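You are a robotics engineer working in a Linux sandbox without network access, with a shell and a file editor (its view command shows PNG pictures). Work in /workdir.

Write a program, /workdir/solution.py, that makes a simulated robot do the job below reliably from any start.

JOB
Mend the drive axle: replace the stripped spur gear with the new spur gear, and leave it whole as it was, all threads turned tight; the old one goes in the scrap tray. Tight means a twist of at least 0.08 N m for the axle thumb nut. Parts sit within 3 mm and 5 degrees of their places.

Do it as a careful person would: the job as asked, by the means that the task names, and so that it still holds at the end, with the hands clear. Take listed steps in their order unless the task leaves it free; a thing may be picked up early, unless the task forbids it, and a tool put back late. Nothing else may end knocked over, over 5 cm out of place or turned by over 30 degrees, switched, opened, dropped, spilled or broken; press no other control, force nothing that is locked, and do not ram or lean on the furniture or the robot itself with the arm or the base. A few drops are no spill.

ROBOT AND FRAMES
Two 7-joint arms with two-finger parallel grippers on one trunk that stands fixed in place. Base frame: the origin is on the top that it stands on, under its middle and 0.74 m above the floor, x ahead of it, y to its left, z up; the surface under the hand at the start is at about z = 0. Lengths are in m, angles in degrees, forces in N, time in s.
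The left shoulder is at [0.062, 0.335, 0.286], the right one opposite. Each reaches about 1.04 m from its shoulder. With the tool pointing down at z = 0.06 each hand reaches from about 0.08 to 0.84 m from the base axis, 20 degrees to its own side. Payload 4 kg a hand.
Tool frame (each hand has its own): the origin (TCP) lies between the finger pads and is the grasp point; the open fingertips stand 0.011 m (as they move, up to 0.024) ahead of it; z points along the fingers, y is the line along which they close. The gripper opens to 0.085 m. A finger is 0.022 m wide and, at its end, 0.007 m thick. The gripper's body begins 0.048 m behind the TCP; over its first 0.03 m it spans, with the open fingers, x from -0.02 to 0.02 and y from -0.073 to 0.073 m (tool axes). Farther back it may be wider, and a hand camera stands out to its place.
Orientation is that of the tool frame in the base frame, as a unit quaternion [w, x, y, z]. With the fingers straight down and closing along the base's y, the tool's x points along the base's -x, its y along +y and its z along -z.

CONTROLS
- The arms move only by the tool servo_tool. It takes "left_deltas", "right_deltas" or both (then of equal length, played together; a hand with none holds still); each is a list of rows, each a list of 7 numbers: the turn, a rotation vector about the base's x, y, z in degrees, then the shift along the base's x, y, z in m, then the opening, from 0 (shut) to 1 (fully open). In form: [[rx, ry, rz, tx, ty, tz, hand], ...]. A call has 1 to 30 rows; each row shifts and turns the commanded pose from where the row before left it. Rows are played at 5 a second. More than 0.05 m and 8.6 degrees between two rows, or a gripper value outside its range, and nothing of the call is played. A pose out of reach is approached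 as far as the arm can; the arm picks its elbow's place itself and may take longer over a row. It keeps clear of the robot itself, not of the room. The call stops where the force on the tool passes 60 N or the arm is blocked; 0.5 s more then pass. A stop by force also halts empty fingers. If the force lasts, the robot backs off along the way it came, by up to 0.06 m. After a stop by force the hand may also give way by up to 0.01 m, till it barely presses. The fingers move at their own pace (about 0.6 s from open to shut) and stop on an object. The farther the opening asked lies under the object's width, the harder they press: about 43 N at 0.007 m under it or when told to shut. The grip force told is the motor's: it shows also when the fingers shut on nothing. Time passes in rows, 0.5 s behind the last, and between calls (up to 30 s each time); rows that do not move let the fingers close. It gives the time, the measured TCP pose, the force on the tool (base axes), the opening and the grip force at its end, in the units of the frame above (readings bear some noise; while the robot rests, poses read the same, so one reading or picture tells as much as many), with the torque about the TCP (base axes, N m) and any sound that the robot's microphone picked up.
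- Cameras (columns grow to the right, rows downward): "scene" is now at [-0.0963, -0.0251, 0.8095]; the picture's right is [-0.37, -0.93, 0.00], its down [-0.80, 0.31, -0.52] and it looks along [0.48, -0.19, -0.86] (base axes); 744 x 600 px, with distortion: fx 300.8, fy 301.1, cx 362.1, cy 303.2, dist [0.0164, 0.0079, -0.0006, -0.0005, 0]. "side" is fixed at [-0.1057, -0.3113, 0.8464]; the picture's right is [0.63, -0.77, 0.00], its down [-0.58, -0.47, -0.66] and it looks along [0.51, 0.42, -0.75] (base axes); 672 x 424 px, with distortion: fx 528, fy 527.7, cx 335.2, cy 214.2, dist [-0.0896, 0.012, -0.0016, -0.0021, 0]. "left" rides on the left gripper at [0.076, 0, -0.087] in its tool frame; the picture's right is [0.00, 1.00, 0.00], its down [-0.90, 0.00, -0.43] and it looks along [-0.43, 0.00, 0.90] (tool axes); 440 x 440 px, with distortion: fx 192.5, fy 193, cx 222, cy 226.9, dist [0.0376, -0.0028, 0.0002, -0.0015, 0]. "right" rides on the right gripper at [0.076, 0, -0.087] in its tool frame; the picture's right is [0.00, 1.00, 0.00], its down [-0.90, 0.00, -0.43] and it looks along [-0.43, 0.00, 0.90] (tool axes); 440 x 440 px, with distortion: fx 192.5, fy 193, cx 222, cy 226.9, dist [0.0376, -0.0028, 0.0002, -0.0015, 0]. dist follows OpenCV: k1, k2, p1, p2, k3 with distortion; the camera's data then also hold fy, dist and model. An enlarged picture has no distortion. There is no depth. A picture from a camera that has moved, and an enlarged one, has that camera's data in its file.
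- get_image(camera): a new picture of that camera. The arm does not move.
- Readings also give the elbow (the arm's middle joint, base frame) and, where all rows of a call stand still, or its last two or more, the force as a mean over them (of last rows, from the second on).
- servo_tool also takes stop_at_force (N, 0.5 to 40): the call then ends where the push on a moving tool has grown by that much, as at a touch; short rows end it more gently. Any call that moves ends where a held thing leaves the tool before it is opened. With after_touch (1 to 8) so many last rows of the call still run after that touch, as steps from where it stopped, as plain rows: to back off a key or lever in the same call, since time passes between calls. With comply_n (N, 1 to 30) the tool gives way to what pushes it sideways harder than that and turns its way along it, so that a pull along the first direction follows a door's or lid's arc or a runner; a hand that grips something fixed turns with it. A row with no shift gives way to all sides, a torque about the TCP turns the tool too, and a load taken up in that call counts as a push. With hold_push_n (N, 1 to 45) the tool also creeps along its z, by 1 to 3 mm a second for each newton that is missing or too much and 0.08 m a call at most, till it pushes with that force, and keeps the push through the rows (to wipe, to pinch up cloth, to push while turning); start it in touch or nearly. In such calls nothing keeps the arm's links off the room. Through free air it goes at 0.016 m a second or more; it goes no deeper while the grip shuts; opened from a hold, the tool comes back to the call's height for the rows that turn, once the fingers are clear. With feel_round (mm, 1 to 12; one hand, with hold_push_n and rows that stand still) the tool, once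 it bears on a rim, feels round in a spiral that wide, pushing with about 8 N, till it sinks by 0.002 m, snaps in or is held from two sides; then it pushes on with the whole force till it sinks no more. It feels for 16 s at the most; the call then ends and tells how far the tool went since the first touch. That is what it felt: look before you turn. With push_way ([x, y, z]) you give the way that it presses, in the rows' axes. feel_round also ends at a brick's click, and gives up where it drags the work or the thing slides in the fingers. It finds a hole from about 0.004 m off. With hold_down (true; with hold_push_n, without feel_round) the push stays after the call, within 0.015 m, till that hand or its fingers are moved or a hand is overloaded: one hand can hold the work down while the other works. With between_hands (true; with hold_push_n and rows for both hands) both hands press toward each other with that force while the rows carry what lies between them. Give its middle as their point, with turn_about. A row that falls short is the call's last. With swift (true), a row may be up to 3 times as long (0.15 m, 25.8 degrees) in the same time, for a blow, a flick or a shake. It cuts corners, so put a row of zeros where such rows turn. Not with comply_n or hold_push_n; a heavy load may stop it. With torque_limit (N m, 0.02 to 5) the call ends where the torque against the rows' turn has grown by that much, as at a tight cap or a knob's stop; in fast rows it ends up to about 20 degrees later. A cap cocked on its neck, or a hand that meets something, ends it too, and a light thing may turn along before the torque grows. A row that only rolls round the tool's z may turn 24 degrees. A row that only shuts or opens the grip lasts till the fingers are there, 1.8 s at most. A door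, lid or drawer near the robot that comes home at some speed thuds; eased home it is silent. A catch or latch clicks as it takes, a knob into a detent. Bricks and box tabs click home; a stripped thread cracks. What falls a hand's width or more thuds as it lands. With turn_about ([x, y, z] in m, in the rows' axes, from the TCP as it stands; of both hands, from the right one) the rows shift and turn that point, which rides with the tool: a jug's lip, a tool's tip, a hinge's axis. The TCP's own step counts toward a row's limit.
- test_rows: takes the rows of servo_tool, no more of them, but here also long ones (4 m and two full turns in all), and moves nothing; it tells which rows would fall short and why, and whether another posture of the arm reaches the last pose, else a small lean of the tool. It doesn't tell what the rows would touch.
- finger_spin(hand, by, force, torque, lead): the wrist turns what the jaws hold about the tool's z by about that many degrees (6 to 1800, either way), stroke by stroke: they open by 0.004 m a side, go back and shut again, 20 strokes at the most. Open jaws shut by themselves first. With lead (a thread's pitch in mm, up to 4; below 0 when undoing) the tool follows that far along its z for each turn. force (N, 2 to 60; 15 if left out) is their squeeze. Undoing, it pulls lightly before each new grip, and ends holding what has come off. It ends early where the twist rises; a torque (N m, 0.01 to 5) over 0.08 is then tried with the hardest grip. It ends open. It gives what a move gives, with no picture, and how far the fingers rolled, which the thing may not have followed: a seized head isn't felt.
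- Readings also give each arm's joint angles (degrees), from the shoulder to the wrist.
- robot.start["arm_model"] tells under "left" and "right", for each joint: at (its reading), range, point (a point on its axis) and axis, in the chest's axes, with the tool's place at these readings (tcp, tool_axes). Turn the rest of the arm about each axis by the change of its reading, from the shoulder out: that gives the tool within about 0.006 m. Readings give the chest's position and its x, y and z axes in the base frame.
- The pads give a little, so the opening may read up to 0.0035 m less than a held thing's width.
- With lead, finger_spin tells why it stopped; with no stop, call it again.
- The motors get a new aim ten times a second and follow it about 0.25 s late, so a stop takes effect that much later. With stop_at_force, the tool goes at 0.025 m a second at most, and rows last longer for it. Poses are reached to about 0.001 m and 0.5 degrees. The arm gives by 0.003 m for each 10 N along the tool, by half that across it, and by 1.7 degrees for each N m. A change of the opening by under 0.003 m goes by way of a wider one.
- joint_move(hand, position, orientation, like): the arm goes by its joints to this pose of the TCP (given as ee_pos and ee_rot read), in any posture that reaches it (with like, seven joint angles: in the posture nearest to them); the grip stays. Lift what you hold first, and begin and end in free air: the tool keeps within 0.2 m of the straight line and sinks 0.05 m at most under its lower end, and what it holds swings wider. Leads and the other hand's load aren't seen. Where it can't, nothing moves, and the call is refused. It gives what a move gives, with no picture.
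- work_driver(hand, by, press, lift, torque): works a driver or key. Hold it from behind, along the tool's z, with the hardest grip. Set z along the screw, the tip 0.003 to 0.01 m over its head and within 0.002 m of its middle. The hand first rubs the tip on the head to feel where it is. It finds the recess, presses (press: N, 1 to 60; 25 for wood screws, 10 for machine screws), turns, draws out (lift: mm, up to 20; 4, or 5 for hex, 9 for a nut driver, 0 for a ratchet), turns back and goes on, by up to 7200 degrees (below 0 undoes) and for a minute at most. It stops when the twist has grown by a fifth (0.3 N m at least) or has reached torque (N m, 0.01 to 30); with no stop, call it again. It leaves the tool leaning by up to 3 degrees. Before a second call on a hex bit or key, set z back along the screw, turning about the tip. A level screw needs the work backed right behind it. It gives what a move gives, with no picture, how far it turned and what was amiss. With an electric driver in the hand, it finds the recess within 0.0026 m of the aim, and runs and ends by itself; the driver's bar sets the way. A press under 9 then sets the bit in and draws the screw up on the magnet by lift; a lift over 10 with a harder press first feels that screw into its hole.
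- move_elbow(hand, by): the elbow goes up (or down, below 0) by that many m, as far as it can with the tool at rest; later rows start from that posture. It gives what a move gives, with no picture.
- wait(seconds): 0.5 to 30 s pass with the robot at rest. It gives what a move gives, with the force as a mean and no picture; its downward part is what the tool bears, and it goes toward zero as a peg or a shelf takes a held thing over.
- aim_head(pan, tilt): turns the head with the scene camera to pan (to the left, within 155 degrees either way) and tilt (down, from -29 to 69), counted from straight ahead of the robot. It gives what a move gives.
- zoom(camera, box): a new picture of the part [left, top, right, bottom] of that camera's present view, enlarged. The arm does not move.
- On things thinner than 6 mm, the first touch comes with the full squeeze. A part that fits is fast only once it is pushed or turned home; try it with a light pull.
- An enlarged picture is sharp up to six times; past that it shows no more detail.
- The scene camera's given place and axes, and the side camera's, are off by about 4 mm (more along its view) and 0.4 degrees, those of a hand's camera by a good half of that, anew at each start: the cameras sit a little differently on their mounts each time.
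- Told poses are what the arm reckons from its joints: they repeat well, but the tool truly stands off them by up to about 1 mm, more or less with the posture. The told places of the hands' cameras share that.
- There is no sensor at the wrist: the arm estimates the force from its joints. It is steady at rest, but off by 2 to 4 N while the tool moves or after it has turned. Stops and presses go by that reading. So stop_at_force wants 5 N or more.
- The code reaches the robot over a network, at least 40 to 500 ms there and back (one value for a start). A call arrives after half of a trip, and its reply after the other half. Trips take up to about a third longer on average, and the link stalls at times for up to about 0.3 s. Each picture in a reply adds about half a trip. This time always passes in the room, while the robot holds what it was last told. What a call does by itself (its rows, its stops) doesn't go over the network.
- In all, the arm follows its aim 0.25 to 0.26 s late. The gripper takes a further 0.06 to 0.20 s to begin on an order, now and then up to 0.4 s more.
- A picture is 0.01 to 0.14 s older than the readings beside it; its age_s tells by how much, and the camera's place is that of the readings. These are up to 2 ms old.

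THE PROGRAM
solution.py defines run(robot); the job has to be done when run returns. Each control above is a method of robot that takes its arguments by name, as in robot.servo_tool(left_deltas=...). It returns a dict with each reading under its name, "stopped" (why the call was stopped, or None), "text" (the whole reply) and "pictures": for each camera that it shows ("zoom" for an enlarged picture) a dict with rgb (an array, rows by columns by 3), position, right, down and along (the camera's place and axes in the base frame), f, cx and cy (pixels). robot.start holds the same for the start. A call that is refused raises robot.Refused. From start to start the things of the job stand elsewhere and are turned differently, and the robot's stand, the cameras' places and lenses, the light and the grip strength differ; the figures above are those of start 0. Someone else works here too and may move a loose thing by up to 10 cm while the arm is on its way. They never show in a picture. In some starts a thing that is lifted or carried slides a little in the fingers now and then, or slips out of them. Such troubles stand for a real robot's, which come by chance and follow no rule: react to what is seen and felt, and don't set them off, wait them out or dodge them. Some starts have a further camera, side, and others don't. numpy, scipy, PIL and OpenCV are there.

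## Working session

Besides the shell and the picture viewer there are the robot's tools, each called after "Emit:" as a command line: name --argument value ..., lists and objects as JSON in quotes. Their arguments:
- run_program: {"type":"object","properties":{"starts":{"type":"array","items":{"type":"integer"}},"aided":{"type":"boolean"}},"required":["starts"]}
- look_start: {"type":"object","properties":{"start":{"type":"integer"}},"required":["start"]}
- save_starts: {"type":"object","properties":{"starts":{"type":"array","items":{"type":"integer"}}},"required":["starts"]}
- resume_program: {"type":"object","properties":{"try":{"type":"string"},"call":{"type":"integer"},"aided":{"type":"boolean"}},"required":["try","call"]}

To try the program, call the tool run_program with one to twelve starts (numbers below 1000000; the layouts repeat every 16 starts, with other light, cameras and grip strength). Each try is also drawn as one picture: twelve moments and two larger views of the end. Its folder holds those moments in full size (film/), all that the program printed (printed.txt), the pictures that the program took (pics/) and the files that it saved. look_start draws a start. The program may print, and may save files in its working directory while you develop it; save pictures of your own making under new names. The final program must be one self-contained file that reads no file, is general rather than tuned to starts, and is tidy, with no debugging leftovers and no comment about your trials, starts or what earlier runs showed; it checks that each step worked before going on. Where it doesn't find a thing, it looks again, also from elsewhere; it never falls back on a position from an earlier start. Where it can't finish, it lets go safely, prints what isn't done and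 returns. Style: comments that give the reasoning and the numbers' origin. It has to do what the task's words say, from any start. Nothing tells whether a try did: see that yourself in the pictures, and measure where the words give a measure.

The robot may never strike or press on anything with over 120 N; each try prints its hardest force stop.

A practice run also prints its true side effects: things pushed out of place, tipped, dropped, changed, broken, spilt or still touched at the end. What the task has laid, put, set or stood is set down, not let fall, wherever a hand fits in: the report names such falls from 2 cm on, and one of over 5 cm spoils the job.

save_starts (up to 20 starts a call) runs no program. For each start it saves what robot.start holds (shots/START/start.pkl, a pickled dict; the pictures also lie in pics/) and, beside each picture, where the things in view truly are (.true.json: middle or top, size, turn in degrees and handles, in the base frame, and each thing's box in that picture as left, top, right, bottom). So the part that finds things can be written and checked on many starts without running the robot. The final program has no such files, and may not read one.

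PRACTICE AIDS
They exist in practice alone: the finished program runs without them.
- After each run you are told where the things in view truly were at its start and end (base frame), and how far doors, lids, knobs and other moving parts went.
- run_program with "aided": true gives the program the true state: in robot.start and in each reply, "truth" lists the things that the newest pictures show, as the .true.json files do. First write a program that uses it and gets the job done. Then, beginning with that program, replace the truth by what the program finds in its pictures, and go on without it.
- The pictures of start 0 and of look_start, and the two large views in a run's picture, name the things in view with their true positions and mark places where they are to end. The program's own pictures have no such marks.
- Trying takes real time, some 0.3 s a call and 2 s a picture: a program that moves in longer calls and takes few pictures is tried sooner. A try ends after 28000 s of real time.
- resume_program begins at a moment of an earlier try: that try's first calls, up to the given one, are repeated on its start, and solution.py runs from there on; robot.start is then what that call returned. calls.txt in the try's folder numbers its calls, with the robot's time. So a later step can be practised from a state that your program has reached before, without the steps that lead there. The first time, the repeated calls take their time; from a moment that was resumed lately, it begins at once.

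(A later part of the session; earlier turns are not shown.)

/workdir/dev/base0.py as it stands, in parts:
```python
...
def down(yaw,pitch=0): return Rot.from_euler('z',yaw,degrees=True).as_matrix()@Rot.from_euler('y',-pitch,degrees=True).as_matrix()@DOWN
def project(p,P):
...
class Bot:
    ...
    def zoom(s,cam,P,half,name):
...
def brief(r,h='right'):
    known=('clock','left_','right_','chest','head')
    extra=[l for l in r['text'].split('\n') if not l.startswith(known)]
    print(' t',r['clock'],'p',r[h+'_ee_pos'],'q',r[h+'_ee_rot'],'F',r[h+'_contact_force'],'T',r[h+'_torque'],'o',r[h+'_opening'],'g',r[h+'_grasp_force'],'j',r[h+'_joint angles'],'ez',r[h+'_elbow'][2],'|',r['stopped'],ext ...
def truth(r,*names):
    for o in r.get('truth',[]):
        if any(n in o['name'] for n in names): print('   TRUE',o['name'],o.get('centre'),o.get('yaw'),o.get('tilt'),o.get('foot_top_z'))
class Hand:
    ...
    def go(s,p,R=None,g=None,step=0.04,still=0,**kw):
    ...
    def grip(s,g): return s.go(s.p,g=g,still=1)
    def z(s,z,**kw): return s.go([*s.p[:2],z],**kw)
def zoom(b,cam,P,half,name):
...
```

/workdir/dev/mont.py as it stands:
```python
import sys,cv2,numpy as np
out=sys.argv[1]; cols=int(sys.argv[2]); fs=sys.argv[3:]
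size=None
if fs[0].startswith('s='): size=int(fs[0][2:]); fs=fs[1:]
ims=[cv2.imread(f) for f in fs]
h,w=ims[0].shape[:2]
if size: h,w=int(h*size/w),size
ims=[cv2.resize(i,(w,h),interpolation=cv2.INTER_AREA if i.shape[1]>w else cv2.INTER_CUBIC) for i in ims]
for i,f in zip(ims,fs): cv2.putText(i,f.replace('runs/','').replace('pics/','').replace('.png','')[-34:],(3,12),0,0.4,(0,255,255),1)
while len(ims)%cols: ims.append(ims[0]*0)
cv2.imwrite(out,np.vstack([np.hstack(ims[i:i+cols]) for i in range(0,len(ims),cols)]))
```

View /workdir/pics/a.png

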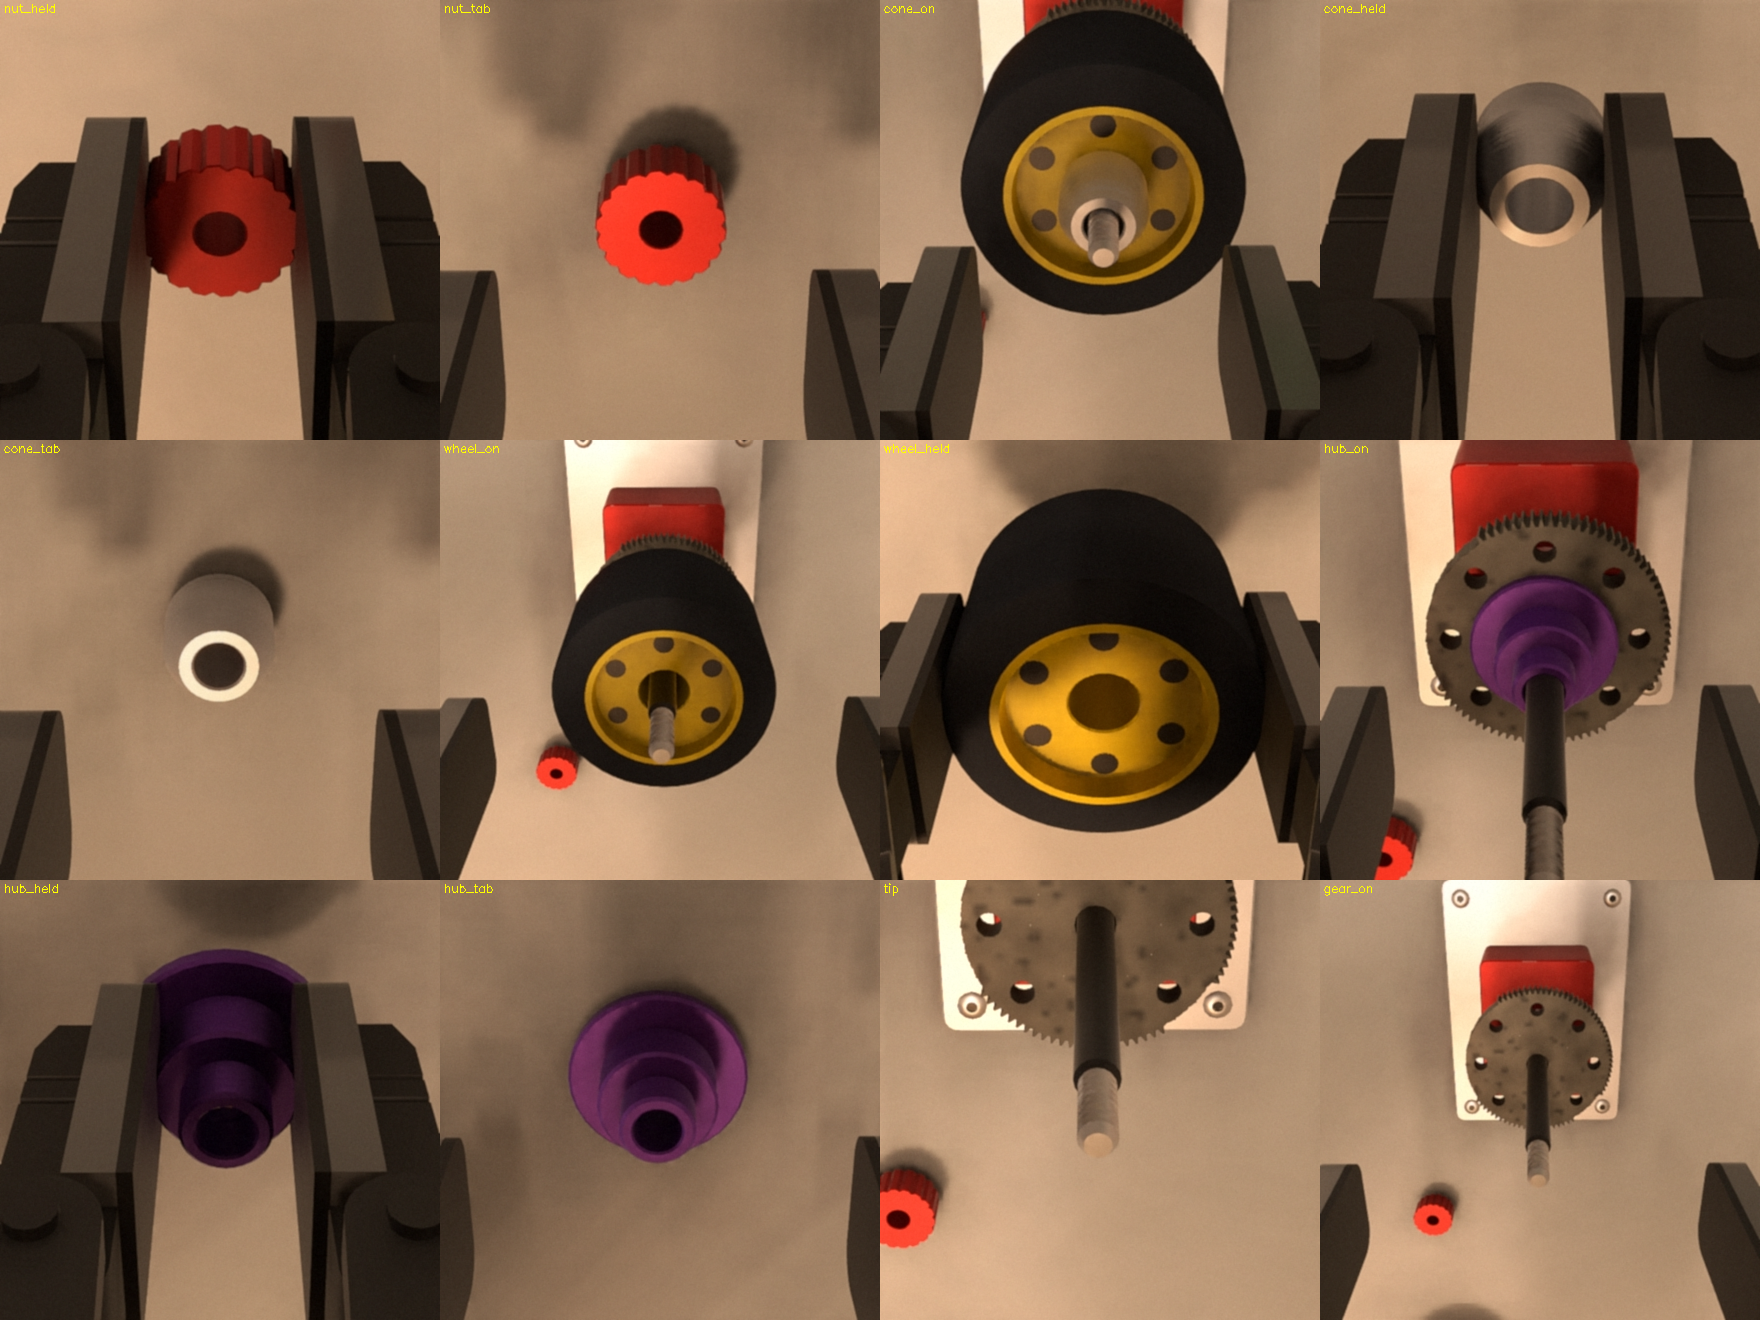

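```bash
cd /workdir; tail -2 runs/005_start0/calls.txt; sed -i "s/extra=\[l for l in r\['text'\].split('\\\\n') if not l.startswith(known)\]/extra=[l for l in r['text'].split('\\\\n') if not l.startswith(known) and 'joints allow' not in l and not l.startswith('stopped')]/; s/'|',r\['stopped'\],extra/'|',(r['stopped'] or '')[:90],extra/; s/,'j',r\[h+'_joint angles'\]//" dev/base0.py; cat >> dev/base0.py <<'EOF'
def resume(robot):
    r=robot.wait(seconds=0.5); r['pictures']=robot.get_image(camera='right')['pictures']; robot.start=r
    return Bot(robot)
EOF
cat dev/base0.py > solution.py; cat >> solution.py <<'EOF'
def run(robot):
    b=resume(robot);H=Hand(b,'right')
    A=np.array([0.3775,-0.0703,0]);R=down(-90)
    H.go(A+[0,0,0.15],R);H.z(0.09);brief(H.z(0.079,step=0.002));brief(H.grip(0))
    truth(zoom(b,'right',H.p-[0,0,0.02],60,'old_grip'),'stripped')
    brief(H.z(0.11,step=0.003));brief(H.z(0.18,step=0.01))
    truth(zoom(b,'right',H.p-[0,0,0.02],60,'old_held'),'stripped')
    H.go([0.397,0.095,0.18]);H.z(0.05);brief(H.z(0.02,step=0.001,stop_at_force=6));H.grip(0.056);H.z(0.1)
    truth(zoom(b,'right',[0.397,0.095,0.01],90,'old_tray'),'stripped','tray')
    H.z(0.18);H.go([0.2605,0.032,0.18],g=0.07);H.z(0.06)
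    zoom(b,'right',[0.26,0.032,0.01],50,'new_tab')
    H.z(0.025);brief(H.grip(0));H.z(0.18)
    truth(zoom(b,'right',H.p-[0,0,0.02],60,'new_held'),'new')
    H.go(A+[0,0,0.18])
    for dx in (0,1,2,3,-1,-2,-3):
        H.go(A+[dx/1000,0,0.157]);print(dx,b.last['right_ee_pos'])
        brief(H.z(0.125,step=0.0012,stop_at_force=7));H.z(0.157,step=0.004)
    for dx in (1,2,-1,-2):
        H.go(A+[0,dx/1000,0.157]);print('y',dx,b.last['right_ee_pos'])
        brief(H.z(0.125,step=0.0012,stop_at_force=7));H.z(0.157,step=0.004)
    truth(zoom(b,'right',H.p-[0,0,0.02],60,'new_held2'),'new')
    H.go(A+[0,0,0.157]);brief(H.z(0.08,step=0.003,stop_at_force=8));H.grip(0.06);H.z(0.15)
    truth(zoom(b,'right',A+[0,0,0.085],70,'new_on'),'new')
    for name,z,w,spot,zt,half in(('hub',0.0895,0.027,[0.2399,-0.0996],0.0295,40),('wheel',0.105,0.052,[0.3308,-0.2703],0.033,60),('cone',0.1315,0.015,[0.2692,-0.1704],0.0295,37),('nut',0.142,0.017,[0.3297,-0.1692],0.026,37)):
        H.z(0.2);H.go([*spot,0.2],g=w+0.02);H.z(zt+0.02);H.z(zt,step=0.004);brief(H.grip(0));H.z(0.2);H.go(A+[0,0,0.2]);z0=0.126+zt
        H.z(z0+0.005)
        if name!='wheel':
          for dx in (1,2,-1,-2):
            H.go(A+[dx/1000,0,z0+0.005]);print(name,dx,b.last['right_ee_pos'])
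            brief(H.z(z0-0.023,step=0.0012,stop_at_force=7));H.z(z0+0.005,step=0.004)
        H.go(A+[0,0,z0+0.005]);brief(H.z(z-0.004,step=0.003 if name!='nut' else 0.001,stop_at_force=8))
        truth(zoom(b,'right',H.p-[0,0,0.02],half,name+'_put'),name)
        if name!='nut': H.grip(w+0.015)
EOF
```

```text
111 418.0 s get_image
112 419.5 s servo_tool
```

Emit:
resume_program --try "005_start0" --call 112 --aided true

```text
start 0: the program ran to its end; ended at 715 s after 147 calls; force stops 0; side effects: ax nut is still touched; picture: runs/006_start0/film.png
truly, at the start (base frame, m): new spur gear middle [0.26, 0.032, 0.005], turned 86.0 degrees; foam wheel middle [0.377, -0.07, 0.089], turned -90.0 degrees; thrust cone middle [0.377, -0.07, 0.109], turned -90.0 degrees; axle thumb nut middle [0.377, -0.07, 0.122], turned -90.0 degrees; stripped spur gear middle [0.377, -0.07, 0.055], turned -90.0 degrees; scrap top [0.397, 0.095, 0.004], turned -87.0 degrees; drive axle leaflet middle [0.609, -0.025, 0.133], turned -98.0 degrees; scrap tray middle [0.397, 0.095, 0.013], turned -87.0 degrees; upper wishbone middle [0.38, 0.296, 0.004], turned -94.0 degrees; lower wishbone middle [0.293, 0.326, 0.023], turned -87.0 degrees; cross brace middle [0.462, 0.32, 0.004], turned -85.0 degrees
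truly, at the end (base frame, m): new spur gear middle [0.377, -0.07, 0.055], turned 89.0 degrees; foam wheel middle [0.377, -0.071, 0.089], turned -90.0 degrees; thrust cone middle [0.377, -0.07, 0.109], turned -90.0 degrees; axle thumb nut middle [0.377, -0.07, 0.127], turned -90.0 degrees; stripped spur gear middle [0.396, 0.096, 0.009], turned -90.0 degrees; scrap top [0.397, 0.095, 0.004], turned -87.0 degrees; scrap tray middle [0.397, 0.095, 0.013], turned -87.0 degrees; drive axle leaflet middle [0.609, -0.025, 0.133], turned -98.0 degrees; lower wishbone middle [0.293, 0.326, 0.023], turned -87.0 degrees; riser block middle [0.292, 0.41, 0.004], turned -86.0 degrees; right steering block middle [0.378, 0.386, 0.009], turned -95.0 degrees; upper wishbone middle [0.38, 0.296, 0.004], turned -94.0 degrees; thumb nut middle [0.277, 0.465, 0.006], turned -90.0 degrees; kingpin spring middle [0.452, 0.395, 0.006], turned -90.0 degrees; cross brace middle [0.462, 0.32, 0.004], turned -85.0 degrees; bumper plate middle [0.514, 0.355, 0.004], turned -93.0 degrees
3.8] T [0.47, 0.45, 0.0] o 0.0157 g 43.3 ez 0.6379 |  []
cone 2 [0.3798, -0.0702, 0.1598]
 t 654.6 p [0.3783, -0.0706, 0.1412] q [-0.001, 0.706, 0.708, 0.001] F [0.5, -0.6, 2.2] T [0.11, 0.04, 0.2] o 0.0157 g 42.9 ez 0.642 | stopped in row 18 (right hand): the force on the tool changed by as much as was asked; the []
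cone -1 [0.3771, -0.07, 0.1605]
 t 662.8 p [0.3775, -0.0704, 0.1329] q [-0.001, 0.706, 0.708, 0.002] F [1.5, 0.2, 2.5] T [-0.39, 0.08, 0.08] o 0.0157 g 42.8 ez 0.6399 |  []
cone -2 [0.3774, -0.07, 0.1599]
 t 671.4 p [0.3774, -0.0707, 0.1326] q [0.0, 0.706, 0.708, 0.003] F [-0.1, -0.5, 5.7] T [-0.03, -0.6, -0.02] o 0.0157 g 42.9 ez 0.64 |  []
 t 677.4 p [0.378, -0.0704, 0.1328] q [-0.001, 0.706, 0.708, 0.001] F [0.7, 0.8, 1.0] T [0.02, 0.01, 0.06] o 0.0157 g 42.7 ez 0.6401 | stopped in row 11 (right hand): the force on the tool changed by as much as was asked; the []
   TRUE thrust cone [0.377, -0.07, 0.109] -90.0 0 [0.102, 0.116]
 t 686.6 p [0.33, -0.1688, 0.0256] q [-0.001, 0.706, 0.708, 0.0] F [0.8, 0.5, 1.4] T [0.03, -0.17, 0.11] o 0.0173 g 42.3 ez 0.6272 |  []
nut 1 [0.3794, -0.0694, 0.1572]
 t 694.8 p [0.3778, -0.0697, 0.1467] q [-0.003, 0.706, 0.708, 0.0] F [1.6, -0.7, 1.9] T [0.1, 0.51, 0.14] o 0.0173 g 42.7 ez 0.6451 | stopped in row 10 (right hand): the force on the tool changed by as much as was asked; the []
nut 2 [0.3805, -0.0704, 0.1572]
 t 699.0 p [0.3802, -0.0704, 0.1514] q [-0.002, 0.706, 0.708, 0.001] F [-0.2, 0.6, 3.7] T [-0.13, 0.06, 0.16] o 0.0173 g 43.1 ez 0.646 | stopped in row 6 (right hand): the force on the tool changed by as much as was asked; the  []
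nut -1 [0.3769, -0.07, 0.1571]
 t 704.3 p [0.3777, -0.0699, 0.147] q [-0.002, 0.706, 0.708, 0.0] F [-1.7, -0.4, 0.5] T [-0.04, -0.25, 0.15] o 0.0173 g 42.7 ez 0.6451 | stopped in row 13 (right hand): the force on the tool changed by as much as was asked; the []
nut -2 [0.3744, -0.0712, 0.1567]
 t 709.0 p [0.3747, -0.0711, 0.1516] q [-0.002, 0.706, 0.708, 0.0] F [1.2, -0.3, 1.8] T [-0.06, 0.33, 0.14] o 0.0173 g 43.0 ez 0.6479 | stopped in row 8 (right hand): the force on the tool changed by as much as was asked; the  []
 t 714.7 p [0.3777, -0.07, 0.1473] q [-0.002, 0.706, 0.708, 0.001] F [0.7, 0.1, 0.3] T [0.27, -0.09, -0.12] o 0.0173 g 42.2 ez 0.646 | stopped in row 15 (right hand): the force on the tool changed by as much as was asked; the []
   TRUE axle thumb nut [0.377, -0.07, 0.127] -90.0 0 [0.121, 0.132]
   TRUE thumb nut [0.277, 0.465, 0.006] -90.0 0 [0.0, 0.011]
```

```bash
cd /workdir; d=$(ls -d runs/006*); sed 's/q \[[^]]*\] //; s/T \[[^]]*\] //; s/(right hand).*//' $d/printed.txt | cut -c1-200 ; cd $d; python3 ../../dev/mont.py ../../pics/a.png 5 s=330 old_grip.png old_held.png old_tray.png new_tab.png new_held2.png new_on.png *_put.png
```

```text
 t 425.1 p [0.3773, -0.0701, 0.0785] F [0.4, -1.2, 0.3] o 0.0704 g 0.2 ez 0.617 |  []
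 t 427.1 p [0.3778, -0.0703, 0.0787] F [0.9, -1.1, -0.2] o 0.0475 g 42.9 ez 0.6169 |  []
   TRUE stripped spur gear [0.377, -0.07, 0.055] -90.0 1 [0.05, 0.06]
 t 430.4 p [0.3777, -0.0706, 0.1097] F [0.6, -2.1, -1.7] o 0.0475 g 43.0 ez 0.6301 |  []
 t 432.5 p [0.3771, -0.0709, 0.1798] F [1.4, -1.0, -2.2] o 0.0475 g 42.8 ez 0.6531 |  []
   TRUE stripped spur gear [0.376, -0.07, 0.156] -90.0 1 [0.151, 0.161]
 t 441.2 p [0.3972, 0.0957, 0.0329] F [0.2, 2.9, 0.5] o 0.0475 g 42.9 ez 0.5301 | stopped in row 21 
   TRUE stripped spur gear [0.396, 0.096, 0.009] -90.0 0 [0.004, 0.014]
   TRUE scrap tray [0.397, 0.095, 0.013] -87.0 0 [0.0, 0.025]
 t 452.9 p [0.2609, 0.0321, 0.0253] F [-1.2, 0.5, 2.4] o 0.0481 g 42.4 ez 0.5909 |  []
   TRUE new spur gear [0.259, 0.032, 0.16] 87.0 2 [0.154, 0.166]
0 [0.3772, -0.0703, 0.1566]
 t 463.4 p [0.3775, -0.0703, 0.1248] F [4.6, 0.0, 2.0] o 0.0481 g 42.2 ez 0.636 |  []
1 [0.3782, -0.0709, 0.1567]
 t 472.8 p [0.378, -0.0706, 0.1238] F [0.7, 1.2, 2.2] o 0.0481 g 42.3 ez 0.636 |  []
2 [0.3791, -0.0707, 0.1563]
 t 482.2 p [0.3781, -0.0703, 0.1241] F [-3.1, 0.7, 1.0] o 0.0481 g 42.8 ez 0.636 |  []
3 [0.3805, -0.0706, 0.156]
 t 487.9 p [0.379, -0.0704, 0.1493] F [0.1, 0.2, 2.3] o 0.0481 g 42.8 ez 0.6451 | stopped in row 8 
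-1 [0.3774, -0.0704, 0.1572]
 t 496.1 p [0.3779, -0.0704, 0.1244] F [0.6, 1.1, 0.9] o 0.0481 g 42.6 ez 0.637 |  []
-2 [0.3765, -0.0699, 0.1566]
 t 505.5 p [0.3775, -0.0701, 0.1251] F [2.1, -2.2, 5.3] o 0.0481 g 42.5 ez 0.6381 |  []
-3 [0.3758, -0.07, 0.1564]
 t 511.3 p [0.3765, -0.0699, 0.1497] F [1.5, 1.3, 2.8] o 0.0481 g 42.3 ez 0.6481 | stopped in row 9 
y 1 [0.3767, -0.0697, 0.1571]
 t 519.5 p [0.3773, -0.0699, 0.125] F [2.4, -2.1, 3.2] o 0.0481 g 42.6 ez 0.6389 |  []
y 2 [0.3766, -0.0686, 0.1561]
 t 527.4 p [0.377, -0.0695, 0.1362] F [1.7, 0.5, 1.2] o 0.0481 g 42.5 ez 0.643 | stopped in row 20 
y -1 [0.3772, -0.0703, 0.1569]
 t 536.5 p [0.3776, -0.0704, 0.1249] F [-0.4, -0.3, 2.1] o 0.0481 g 42.9 ez 0.6391 |  []
y -2 [0.3771, -0.0711, 0.1566]
 t 545.8 p [0.3776, -0.0707, 0.1249] F [2.3, 2.7, 2.9] o 0.0481 g 42.2 ez 0.64 |  []
   TRUE new spur gear [0.376, -0.071, 0.136] 87.0 2 [0.13, 0.142]
 t 555.4 p [0.3776, -0.0701, 0.0785] F [4.5, -0.9, 0.7] o 0.0481 g 42.5 ez 0.6212 |  []
   TRUE new spur gear [0.377, -0.07, 0.055] 88.0 0 [0.05, 0.06]
 t 566.1 p [0.2392, -0.0991, 0.0276] F [1.7, 0.9, 1.0] o 0.0173 g 42.5 ez 0.635 |  []
hub 1 [0.3777, -0.0703, 0.1593]
 t 577.7 p [0.3777, -0.0683, 0.1315] F [2.9, 3.4, -0.1] o 0.0173 g 42.9 ez 0.6409 |  []
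hub 2 [0.3782, -0.0696, 0.1589]
 t 585.0 p [0.3781, -0.0691, 0.1394] F [-1.0, 1.0, 1.8] o 0.0173 g 42.5 ez 0.6431 | stopped in row 18 
hub -1 [0.3773, -0.0713, 0.1613]
 t 590.5 p [0.3772, -0.0709, 0.1538] F [-1.3, 1.4, 0.2] o 0.0173 g 42.7 ez 0.649 | stopped in row 10 
hub -2 [0.3758, -0.0701, 0.1605]
 t 595.3 p [0.3757, -0.0709, 0.1539] F [-0.3, -1.2, 1.9] o 0.0173 g 42.9 ez 0.6499 | stopped in row 9 
 t 601.6 p [0.3775, -0.0684, 0.1131] F [4.1, 4.7, -1.0] o 0.0173 g 43.1 ez 0.6349 | stopped in row 18 
   TRUE drive hub [0.377, -0.07, 0.095] -90.0 0 [0.085, 0.104]
 t 612.9 p [0.3308, -0.2714, 0.033] F [2.6, 1.4, 1.8] o 0.0517 g 42.6 ez 0.6439 |  []
 t 623.9 p [0.3774, -0.0716, 0.1052] F [0.0, 0.3, 1.4] o 0.0517 g 42.7 ez 0.6312 | stopped in row 22 
   TRUE foam wheel [0.377, -0.071, 0.089] -90.0 0 [0.072, 0.106]
 t 634.3 p [0.2693, -0.1703, 0.0307] F [-0.6, 0.3, -0.1] o 0.0157 g 42.2 ez 0.6449 |  []
cone 1 [0.3793, -0.0704, 0.1611]
 t 646.5 p [0.3782, -0.0704, 0.133] F [-2.5, -3.1, 3.8] o 0.0157 g 43.3 ez 0.6379 |  []
cone 2 [0.3798, -0.0702, 0.1598]
 t 654.6 p [0.3783, -0.0706, 0.1412] F [0.5, -0.6, 2.2] o 0.0157 g 42.9 ez 0.642 | stopped in row 18 
cone -1 [0.3771, -0.07, 0.1605]
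 t 662.8 p [0.3775, -0.0704, 0.1329] F [1.5, 0.2, 2.5] o 0.0157 g 42.8 ez 0.6399 |  []
cone -2 [0.3774, -0.07, 0.1599]
 t 671.4 p [0.3774, -0.0707, 0.1326] F [-0.1, -0.5, 5.7] o 0.0157 g 42.9 ez 0.64 |  []
 t 677.4 p [0.378, -0.0704, 0.1328] F [0.7, 0.8, 1.0] o 0.0157 g 42.7 ez 0.6401 | stopped in row 11 
   TRUE thrust cone [0.377, -0.07, 0.109] -90.0 0 [0.102, 0.116]
 t 686.6 p [0.33, -0.1688, 0.0256] F [0.8, 0.5, 1.4] o 0.0173 g 42.3 ez 0.6272 |  []
nut 1 [0.3794, -0.0694, 0.1572]
 t 694.8 p [0.3778, -0.0697, 0.1467] F [1.6, -0.7, 1.9] o 0.0173 g 42.7 ez 0.6451 | stopped in row 10 
nut 2 [0.3805, -0.0704, 0.1572]
 t 699.0 p [0.3802, -0.0704, 0.1514] F [-0.2, 0.6, 3.7] o 0.0173 g 43.1 ez 0.646 | stopped in row 6 
nut -1 [0.3769, -0.07, 0.1571]
 t 704.3 p [0.3777, -0.0699, 0.147] F [-1.7, -0.4, 0.5] o 0.0173 g 42.7 ez 0.6451 | stopped in row 13 
nut -2 [0.3744, -0.0712, 0.1567]
 t 709.0 p [0.3747, -0.0711, 0.1516] F [1.2, -0.3, 1.8] o 0.0173 g 43.0 ez 0.6479 | stopped in row 8 
 t 714.7 p [0.3777, -0.07, 0.1473] F [0.7, 0.1, 0.3] o 0.0173 g 42.2 ez 0.646 | stopped in row 15 
   TRUE axle thumb nut [0.377, -0.07, 0.127] -90.0 0 [0.121, 0.132]
   TRUE thumb nut [0.277, 0.465, 0.006] -90.0 0 [0.0, 0.011]
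```

View /workdir/pics/a.png

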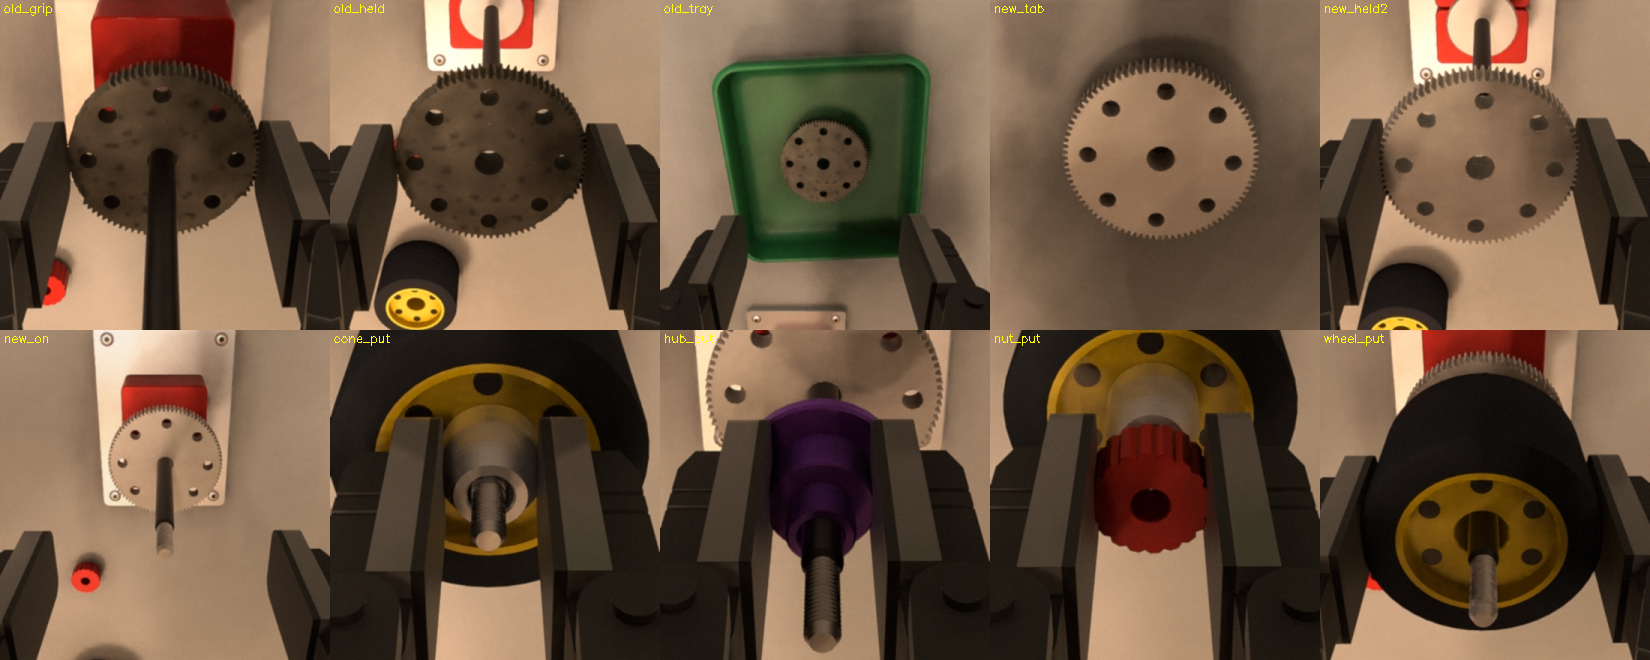

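```bash
cd /workdir; tail -1 runs/006_start0/calls.txt; cat dev/base0.py > solution.py; cat >> solution.py <<'EOF'
def run(robot):
    b=resume(robot);H=Hand(b,'right')
    for i in range(4):
        b.last=robot.finger_spin(hand='right',by=360 if i==0 else 1800,force=20,lead=0.8,torque=0.12); brief(b.last)
        truth(robot.get_image(camera='right'),'axle thumb','cone','wheel','new','hub')
        if b.last['stopped']: break
    zoom(b,'right',H.p-[0,0,0.025],37,'tight')
    for t in (0.12,0.16,0.2,0.3,0.45,0.7,1.2):
        b.last=robot.finger_spin(hand='right',by=90,force=20,lead=0.8,torque=t); print(t);brief(b.last); print(b.last['stopped'])
        truth(robot.get_image(camera='right'),'axle thumb')
EOF
```

```text
259 714.9 s zoom
```

Emit:
resume_program --try "006_start0" --call 259 --aided true

```text
start 0: the program ran to its end; ended at 1016 s after 25 calls; force stops 0; side effects: none; picture: runs/007_start0/film.png
truly, at the start (base frame, m): new spur gear middle [0.26, 0.032, 0.005], turned 86.0 degrees; foam wheel middle [0.377, -0.07, 0.089], turned -90.0 degrees; thrust cone middle [0.377, -0.07, 0.109], turned -90.0 degrees; axle thumb nut middle [0.377, -0.07, 0.122], turned -90.0 degrees; stripped spur gear middle [0.377, -0.07, 0.055], turned -90.0 degrees; scrap top [0.397, 0.095, 0.004], turned -87.0 degrees; drive axle leaflet middle [0.609, -0.025, 0.133], turned -98.0 degrees; scrap tray middle [0.397, 0.095, 0.013], turned -87.0 degrees; upper wishbone middle [0.38, 0.296, 0.004], turned -94.0 degrees; lower wishbone middle [0.293, 0.326, 0.023], turned -87.0 degrees; cross brace middle [0.462, 0.32, 0.004], turned -85.0 degrees
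truly, at the end (base frame, m): new spur gear middle [0.377, -0.07, 0.055], turned 89.0 degrees; drive hub middle [0.377, -0.07, 0.07], turned -99.0 degrees; foam wheel middle [0.377, -0.071, 0.089], turned -90.0 degrees; thrust cone middle [0.377, -0.07, 0.109], turned -90.0 degrees; axle thumb nut middle [0.377, -0.07, 0.122], turned -90.0 degrees; stripped spur gear middle [0.396, 0.096, 0.009], turned -90.0 degrees; scrap top [0.397, 0.095, 0.004], turned -87.0 degrees; scrap tray middle [0.397, 0.095, 0.013], turned -87.0 degrees; drive axle leaflet middle [0.609, -0.025, 0.133], turned -98.0 degrees; lower wishbone middle [0.293, 0.326, 0.023], turned -87.0 degrees; riser block middle [0.292, 0.41, 0.004], turned -86.0 degrees; right steering block middle [0.378, 0.386, 0.009], turned -95.0 degrees; upper wishbone middle [0.38, 0.296, 0.004], turned -94.0 degrees; thumb nut middle [0.277, 0.465, 0.006], turned -90.0 degrees; kingpin spring middle [0.452, 0.395, 0.006], turned -90.0 degrees; cross brace middle [0.462, 0.32, 0.004], turned -85.0 degrees
] o 0.0265 g 0.1 ez 0.6541 | the twist at the wrist rose to the torque asked for ['fingers rolled: 71.0', 'strokes: 3']
   TRUE new spur gear [0.377, -0.07, 0.055] 89.0 0 [0.05, 0.06]
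   TRUE drive hub [0.377, -0.07, 0.07] -99.0 0 [0.06, 0.079]
   TRUE foam wheel [0.377, -0.071, 0.089] -90.0 0 [0.072, 0.106]
   TRUE thrust cone [0.377, -0.07, 0.109] -90.0 0 [0.102, 0.116]
   TRUE axle thumb nut [0.377, -0.07, 0.122] -86.0 0 [0.117, 0.128]
0.12
 t 907.7 p [0.3776, -0.0714, 0.1416] q [-0.008, 0.737, -0.676, -0.001] F [1.1, 1.2, -1.2] T [0.03, -0.04, -0.01] o 0.0265 g 0.1 ez 0.654 | the twist at the wrist rose to the torque asked for ['fingers rolled: 2.0', 'strokes: 2']
the twist at the wrist rose to the torque asked for
   TRUE axle thumb nut [0.377, -0.07, 0.122] -87.0 0 [0.117, 0.128]
0.16
 t 920.0 p [0.3774, -0.0717, 0.1407] q [0.008, -0.682, 0.731, 0.0] F [1.7, 0.4, -2.6] T [0.0, -0.01, 0.02] o 0.0265 g 0.0 ez 0.6511 | the twist at the wrist rose to the torque asked for ['fingers rolled: 2.0', 'strokes: 2']
the twist at the wrist rose to the torque asked for
   TRUE axle thumb nut [0.377, -0.07, 0.122] -89.0 0 [0.117, 0.128]
0.2
 t 931.7 p [0.3772, -0.0715, 0.1402] q [0.006, -0.635, 0.773, -0.001] F [2.2, 0.4, -0.4] T [0.05, 0.39, -0.05] o 0.0265 g 0.1 ez 0.649 | the twist at the wrist rose to the torque asked for ['fingers rolled: 2.0', 'strokes: 2']
the twist at the wrist rose to the torque asked for
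   TRUE axle thumb nut [0.377, -0.07, 0.122] -89.0 0 [0.117, 0.128]
0.3
 t 963.1 p [0.378, -0.0697, 0.1398] q [0.005, -0.262, 0.965, 0.002] F [0.0, 0.6, -2.2] T [0.01, 0.1, -0.29] o 0.0272 g 0.0 ez 0.6351 |  ['fingers rolled: 90.0', 'strokes: 4']
None
   TRUE axle thumb nut [0.377, -0.07, 0.122] -90.0 0 [0.117, 0.128]
0.45
 t 979.8 p [0.3778, -0.07, 0.14] q [0.004, -0.005, 1.0, 0.004] F [0.4, -1.2, -2.9] T [0.42, 0.05, -0.29] o 0.0259 g 0.0 ez 0.6052 |  ['fingers rolled: 90.0', 'strokes: 2']
None
   TRUE axle thumb nut [0.377, -0.07, 0.122] -90.0 0 [0.117, 0.128]
0.7
 t 1001.5 p [0.3774, -0.0702, 0.1396] q [0.007, -0.27, 0.963, 0.0] F [0.2, -0.6, -2.3] T [0.25, -0.02, -0.47] o 0.0259 g 0.1 ez 0.629 |  ['fingers rolled: 90.0', 'strokes: 2']
None
   TRUE axle thumb nut [0.377, -0.07, 0.122] -90.0 0 [0.117, 0.128]
1.2
 t 1015.6 p [0.3773, -0.0701, 0.14] q [0.006, -0.013, 1.0, 0.0] F [0.9, 0.3, -2.2] T [0.09, 0.1, -0.23] o 0.0259 g 0.1 ez 0.6069 |  ['fingers rolled: 90.0', 'strokes: 2']
None
   TRUE axle thumb nut [0.377, -0.07, 0.122] -90.0 0 [0.117, 0.128]
```

```bash
cd /workdir; d=$(ls -d runs/007*); cat $d/printed.txt | cut -c1-330 
```

```text
 t 739.9 p [0.3779, -0.0701, 0.1463] q [-0.001, -0.706, 0.708, 0.006] F [2.3, 1.0, -0.8] T [-0.07, 0.42, -0.01] o 0.0265 g 0.1 ez 0.656 |  ['fingers rolled: 360.0', 'strokes: 3']
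   TRUE new spur gear [0.377, -0.07, 0.055] 89.0 0 [0.05, 0.06]
   TRUE drive hub [0.377, -0.07, 0.07] -99.0 0 [0.06, 0.079]
   TRUE foam wheel [0.377, -0.071, 0.089] -90.0 0 [0.072, 0.106]
   TRUE thrust cone [0.377, -0.07, 0.109] -90.0 0 [0.102, 0.116]
   TRUE axle thumb nut [0.377, -0.07, 0.126] -90.0 0 [0.121, 0.132]
 t 801.0 p [0.3779, -0.0704, 0.144] q [0.001, 0.004, 1.0, 0.007] F [0.6, -0.8, -1.5] T [0.29, 0.16, -0.31] o 0.0265 g 0.0 ez 0.6029 |  ['fingers rolled: 810.0', 'strokes: 6']
   TRUE new spur gear [0.377, -0.07, 0.055] 89.0 0 [0.05, 0.06]
   TRUE drive hub [0.377, -0.07, 0.07] -99.0 0 [0.06, 0.079]
   TRUE foam wheel [0.377, -0.071, 0.089] -90.0 0 [0.072, 0.106]
   TRUE thrust cone [0.377, -0.07, 0.109] -90.0 0 [0.102, 0.116]
   TRUE axle thumb nut [0.377, -0.07, 0.124] 180.0 0 [0.119, 0.13]
 t 872.9 p [0.3776, -0.0701, 0.1415] q [0.008, 0.004, 1.0, 0.006] F [0.7, -2.0, -1.9] T [0.56, 0.16, -0.2] o 0.0272 g 0.0 ez 0.603 |  ['fingers rolled: 900.0', 'strokes: 6']
   TRUE new spur gear [0.377, -0.07, 0.055] 89.0 0 [0.05, 0.06]
   TRUE drive hub [0.377, -0.07, 0.07] -99.0 0 [0.06, 0.079]
   TRUE foam wheel [0.377, -0.071, 0.089] -90.0 0 [0.072, 0.106]
   TRUE thrust cone [0.377, -0.07, 0.109] -90.0 0 [0.102, 0.116]
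   TRUE axle thumb nut [0.377, -0.07, 0.122] -1.0 0 [0.117, 0.128]
 t 895.8 p [0.3776, -0.0713, 0.1418] q [-0.009, 0.741, -0.671, 0.001] F [0.1, 0.0, -2.3] T [0.17, -0.13, -0.1] o 0.0265 g 0.1 ez 0.6541 | the twist at the wrist rose to the torque asked for ['fingers rolled: 71.0', 'strokes: 3']
   TRUE new spur gear [0.377, -0.07, 0.055] 89.0 0 [0.05, 0.06]
   TRUE drive hub [0.377, -0.07, 0.07] -99.0 0 [0.06, 0.079]
   TRUE foam wheel [0.377, -0.071, 0.089] -90.0 0 [0.072, 0.106]
   TRUE thrust cone [0.377, -0.07, 0.109] -90.0 0 [0.102, 0.116]
   TRUE axle thumb nut [0.377, -0.07, 0.122] -86.0 0 [0.117, 0.128]
0.12
 t 907.7 p [0.3776, -0.0714, 0.1416] q [-0.008, 0.737, -0.676, -0.001] F [1.1, 1.2, -1.2] T [0.03, -0.04, -0.01] o 0.0265 g 0.1 ez 0.654 | the twist at the wrist rose to the torque asked for ['fingers rolled: 2.0', 'strokes: 2']
the twist at the wrist rose to the torque asked for
   TRUE axle thumb nut [0.377, -0.07, 0.122] -87.0 0 [0.117, 0.128]
0.16
 t 920.0 p [0.3774, -0.0717, 0.1407] q [0.008, -0.682, 0.731, 0.0] F [1.7, 0.4, -2.6] T [0.0, -0.01, 0.02] o 0.0265 g 0.0 ez 0.6511 | the twist at the wrist rose to the torque asked for ['fingers rolled: 2.0', 'strokes: 2']
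the twist at the wrist rose to the torque asked for
   TRUE axle thumb nut [0.377, -0.07, 0.122] -89.0 0 [0.117, 0.128]
0.2
 t 931.7 p [0.3772, -0.0715, 0.1402] q [0.006, -0.635, 0.773, -0.001] F [2.2, 0.4, -0.4] T [0.05, 0.39, -0.05] o 0.0265 g 0.1 ez 0.649 | the twist at the wrist rose to the torque asked for ['fingers rolled: 2.0', 'strokes: 2']
the twist at the wrist rose to the torque asked for
   TRUE axle thumb nut [0.377, -0.07, 0.122] -89.0 0 [0.117, 0.128]
0.3
 t 963.1 p [0.378, -0.0697, 0.1398] q [0.005, -0.262, 0.965, 0.002] F [0.0, 0.6, -2.2] T [0.01, 0.1, -0.29] o 0.0272 g 0.0 ez 0.6351 |  ['fingers rolled: 90.0', 'strokes: 4']
None
   TRUE axle thumb nut [0.377, -0.07, 0.122] -90.0 0 [0.117, 0.128]
0.45
 t 979.8 p [0.3778, -0.07, 0.14] q [0.004, -0.005, 1.0, 0.004] F [0.4, -1.2, -2.9] T [0.42, 0.05, -0.29] o 0.0259 g 0.0 ez 0.6052 |  ['fingers rolled: 90.0', 'strokes: 2']
None
   TRUE axle thumb nut [0.377, -0.07, 0.122] -90.0 0 [0.117, 0.128]
0.7
 t 1001.5 p [0.3774, -0.0702, 0.1396] q [0.007, -0.27, 0.963, 0.0] F [0.2, -0.6, -2.3] T [0.25, -0.02, -0.47] o 0.0259 g 0.1 ez 0.629 |  ['fingers rolled: 90.0', 'strokes: 2']
None
   TRUE axle thumb nut [0.377, -0.07, 0.122] -90.0 0 [0.117, 0.128]
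1.2
 t 1015.6 p [0.3773, -0.0701, 0.14] q [0.006, -0.013, 1.0, 0.0] F [0.9, 0.3, -2.2] T [0.09, 0.1, -0.23] o 0.0259 g 0.1 ez 0.6069 |  ['fingers rolled: 90.0', 'strokes: 2']
None
   TRUE axle thumb nut [0.377, -0.07, 0.122] -90.0 0 [0.117, 0.128]
```

```bash
cd /workdir; cat dev/base0.py > solution.py; cat >> solution.py <<'EOF'
def find(r,name):
    for o in r.get('truth',[]):
        if o['name']==name: return np.array(o.get('centre') or o.get('top'))
def scene(b,A,name,half=0.33):
    pic=b.r.start['pictures']['scene'];u,v=project(pic,A)[0];h=half*pic['f']/np.linalg.norm(A-pic['position'])
    r=b.r.zoom(camera='scene',box=[int(u-h),int(v-h*0.806),int(u+h),int(v+h*0.806)])
    z=r['pictures']['zoom'];z['truth']=r.get('truth');pickle.dump(z,open(name+'.pkl','wb'));cv2.imwrite(name+'.png',z['rgb'][:,:,::-1]);return r
def run(robot):
    b=Bot(robot);H=Hand(b,'right');L=Hand(b,'left')
    A=find(robot.start,'foam wheel')*[1,1,0];G=find(robot.start,'new spur gear');T=find(robot.start,'scrap')
    scene(b,A,'scene0')
    L.z(0.42);brief(L.go([0.3,0.42,0.45],down(90)),'left')
    H.z(0.4);H.go(A+[0,0,0.36],down(-120))
    zoom(b,'right',A,120,'over')
    for i,(yaw,z,dx) in enumerate([(-120,0.22,0),(-120,0.19,0.05),(-30,0.155,0),(-120,0.155,0),(-210,0.155,0),(-270,0.155,0),(-120,0.155,0)]):
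        R=down(yaw);brief(H.go(A+[0,0,z]-R[:,0]*dx,R,still=2));print(b.last['right_joint angles'])
        zoom(b,'right',A+[0,0,0.112],40,f'cal{i}')
    for k in range(2):
        H.z(0.2);H.go([*G[:2],0.2],down(-150),g=0.065);H.z(0.08)
        r=zoom(b,'right',G,50,f'gear{k}');truth(r,'new')
        r=robot.get_image(camera='right');G=find(r,'new spur gear')
        H.go([*G[:2],0.08]);H.z(0.04);brief(H.z(0.024,step=0.004,stop_at_force=10));brief(H.grip(0))
        brief(H.z(0.2));truth(zoom(b,'right',H.p-[0,0,0.02],55,f'held{k}'),'new')
        brief(H.go([*T[:2],0.2],down(-90)));truth(zoom(b,'right',T,110,f'tray{k}'),'new','tray')
        if k==0: brief(H.z(0.06));print(b.last['right_joint angles'],robot.test_rows(right_deltas=[[0,0,0,0,0,-0.03,0]])['text']);H.z(0.2)
        brief(H.go([*G[:2],0.2],down(-150)));truth(zoom(b,'right',H.p-[0,0,0.02],55,f'heldb{k}'),'new')
        H.z(0.04);brief(H.z(0.02,step=0.002,stop_at_force=7));H.grip(0.06)
    H.z(0.36)
    truth(scene(b,A,'scene1'),'new','tray')
EOF
```

```text
(no output)
```

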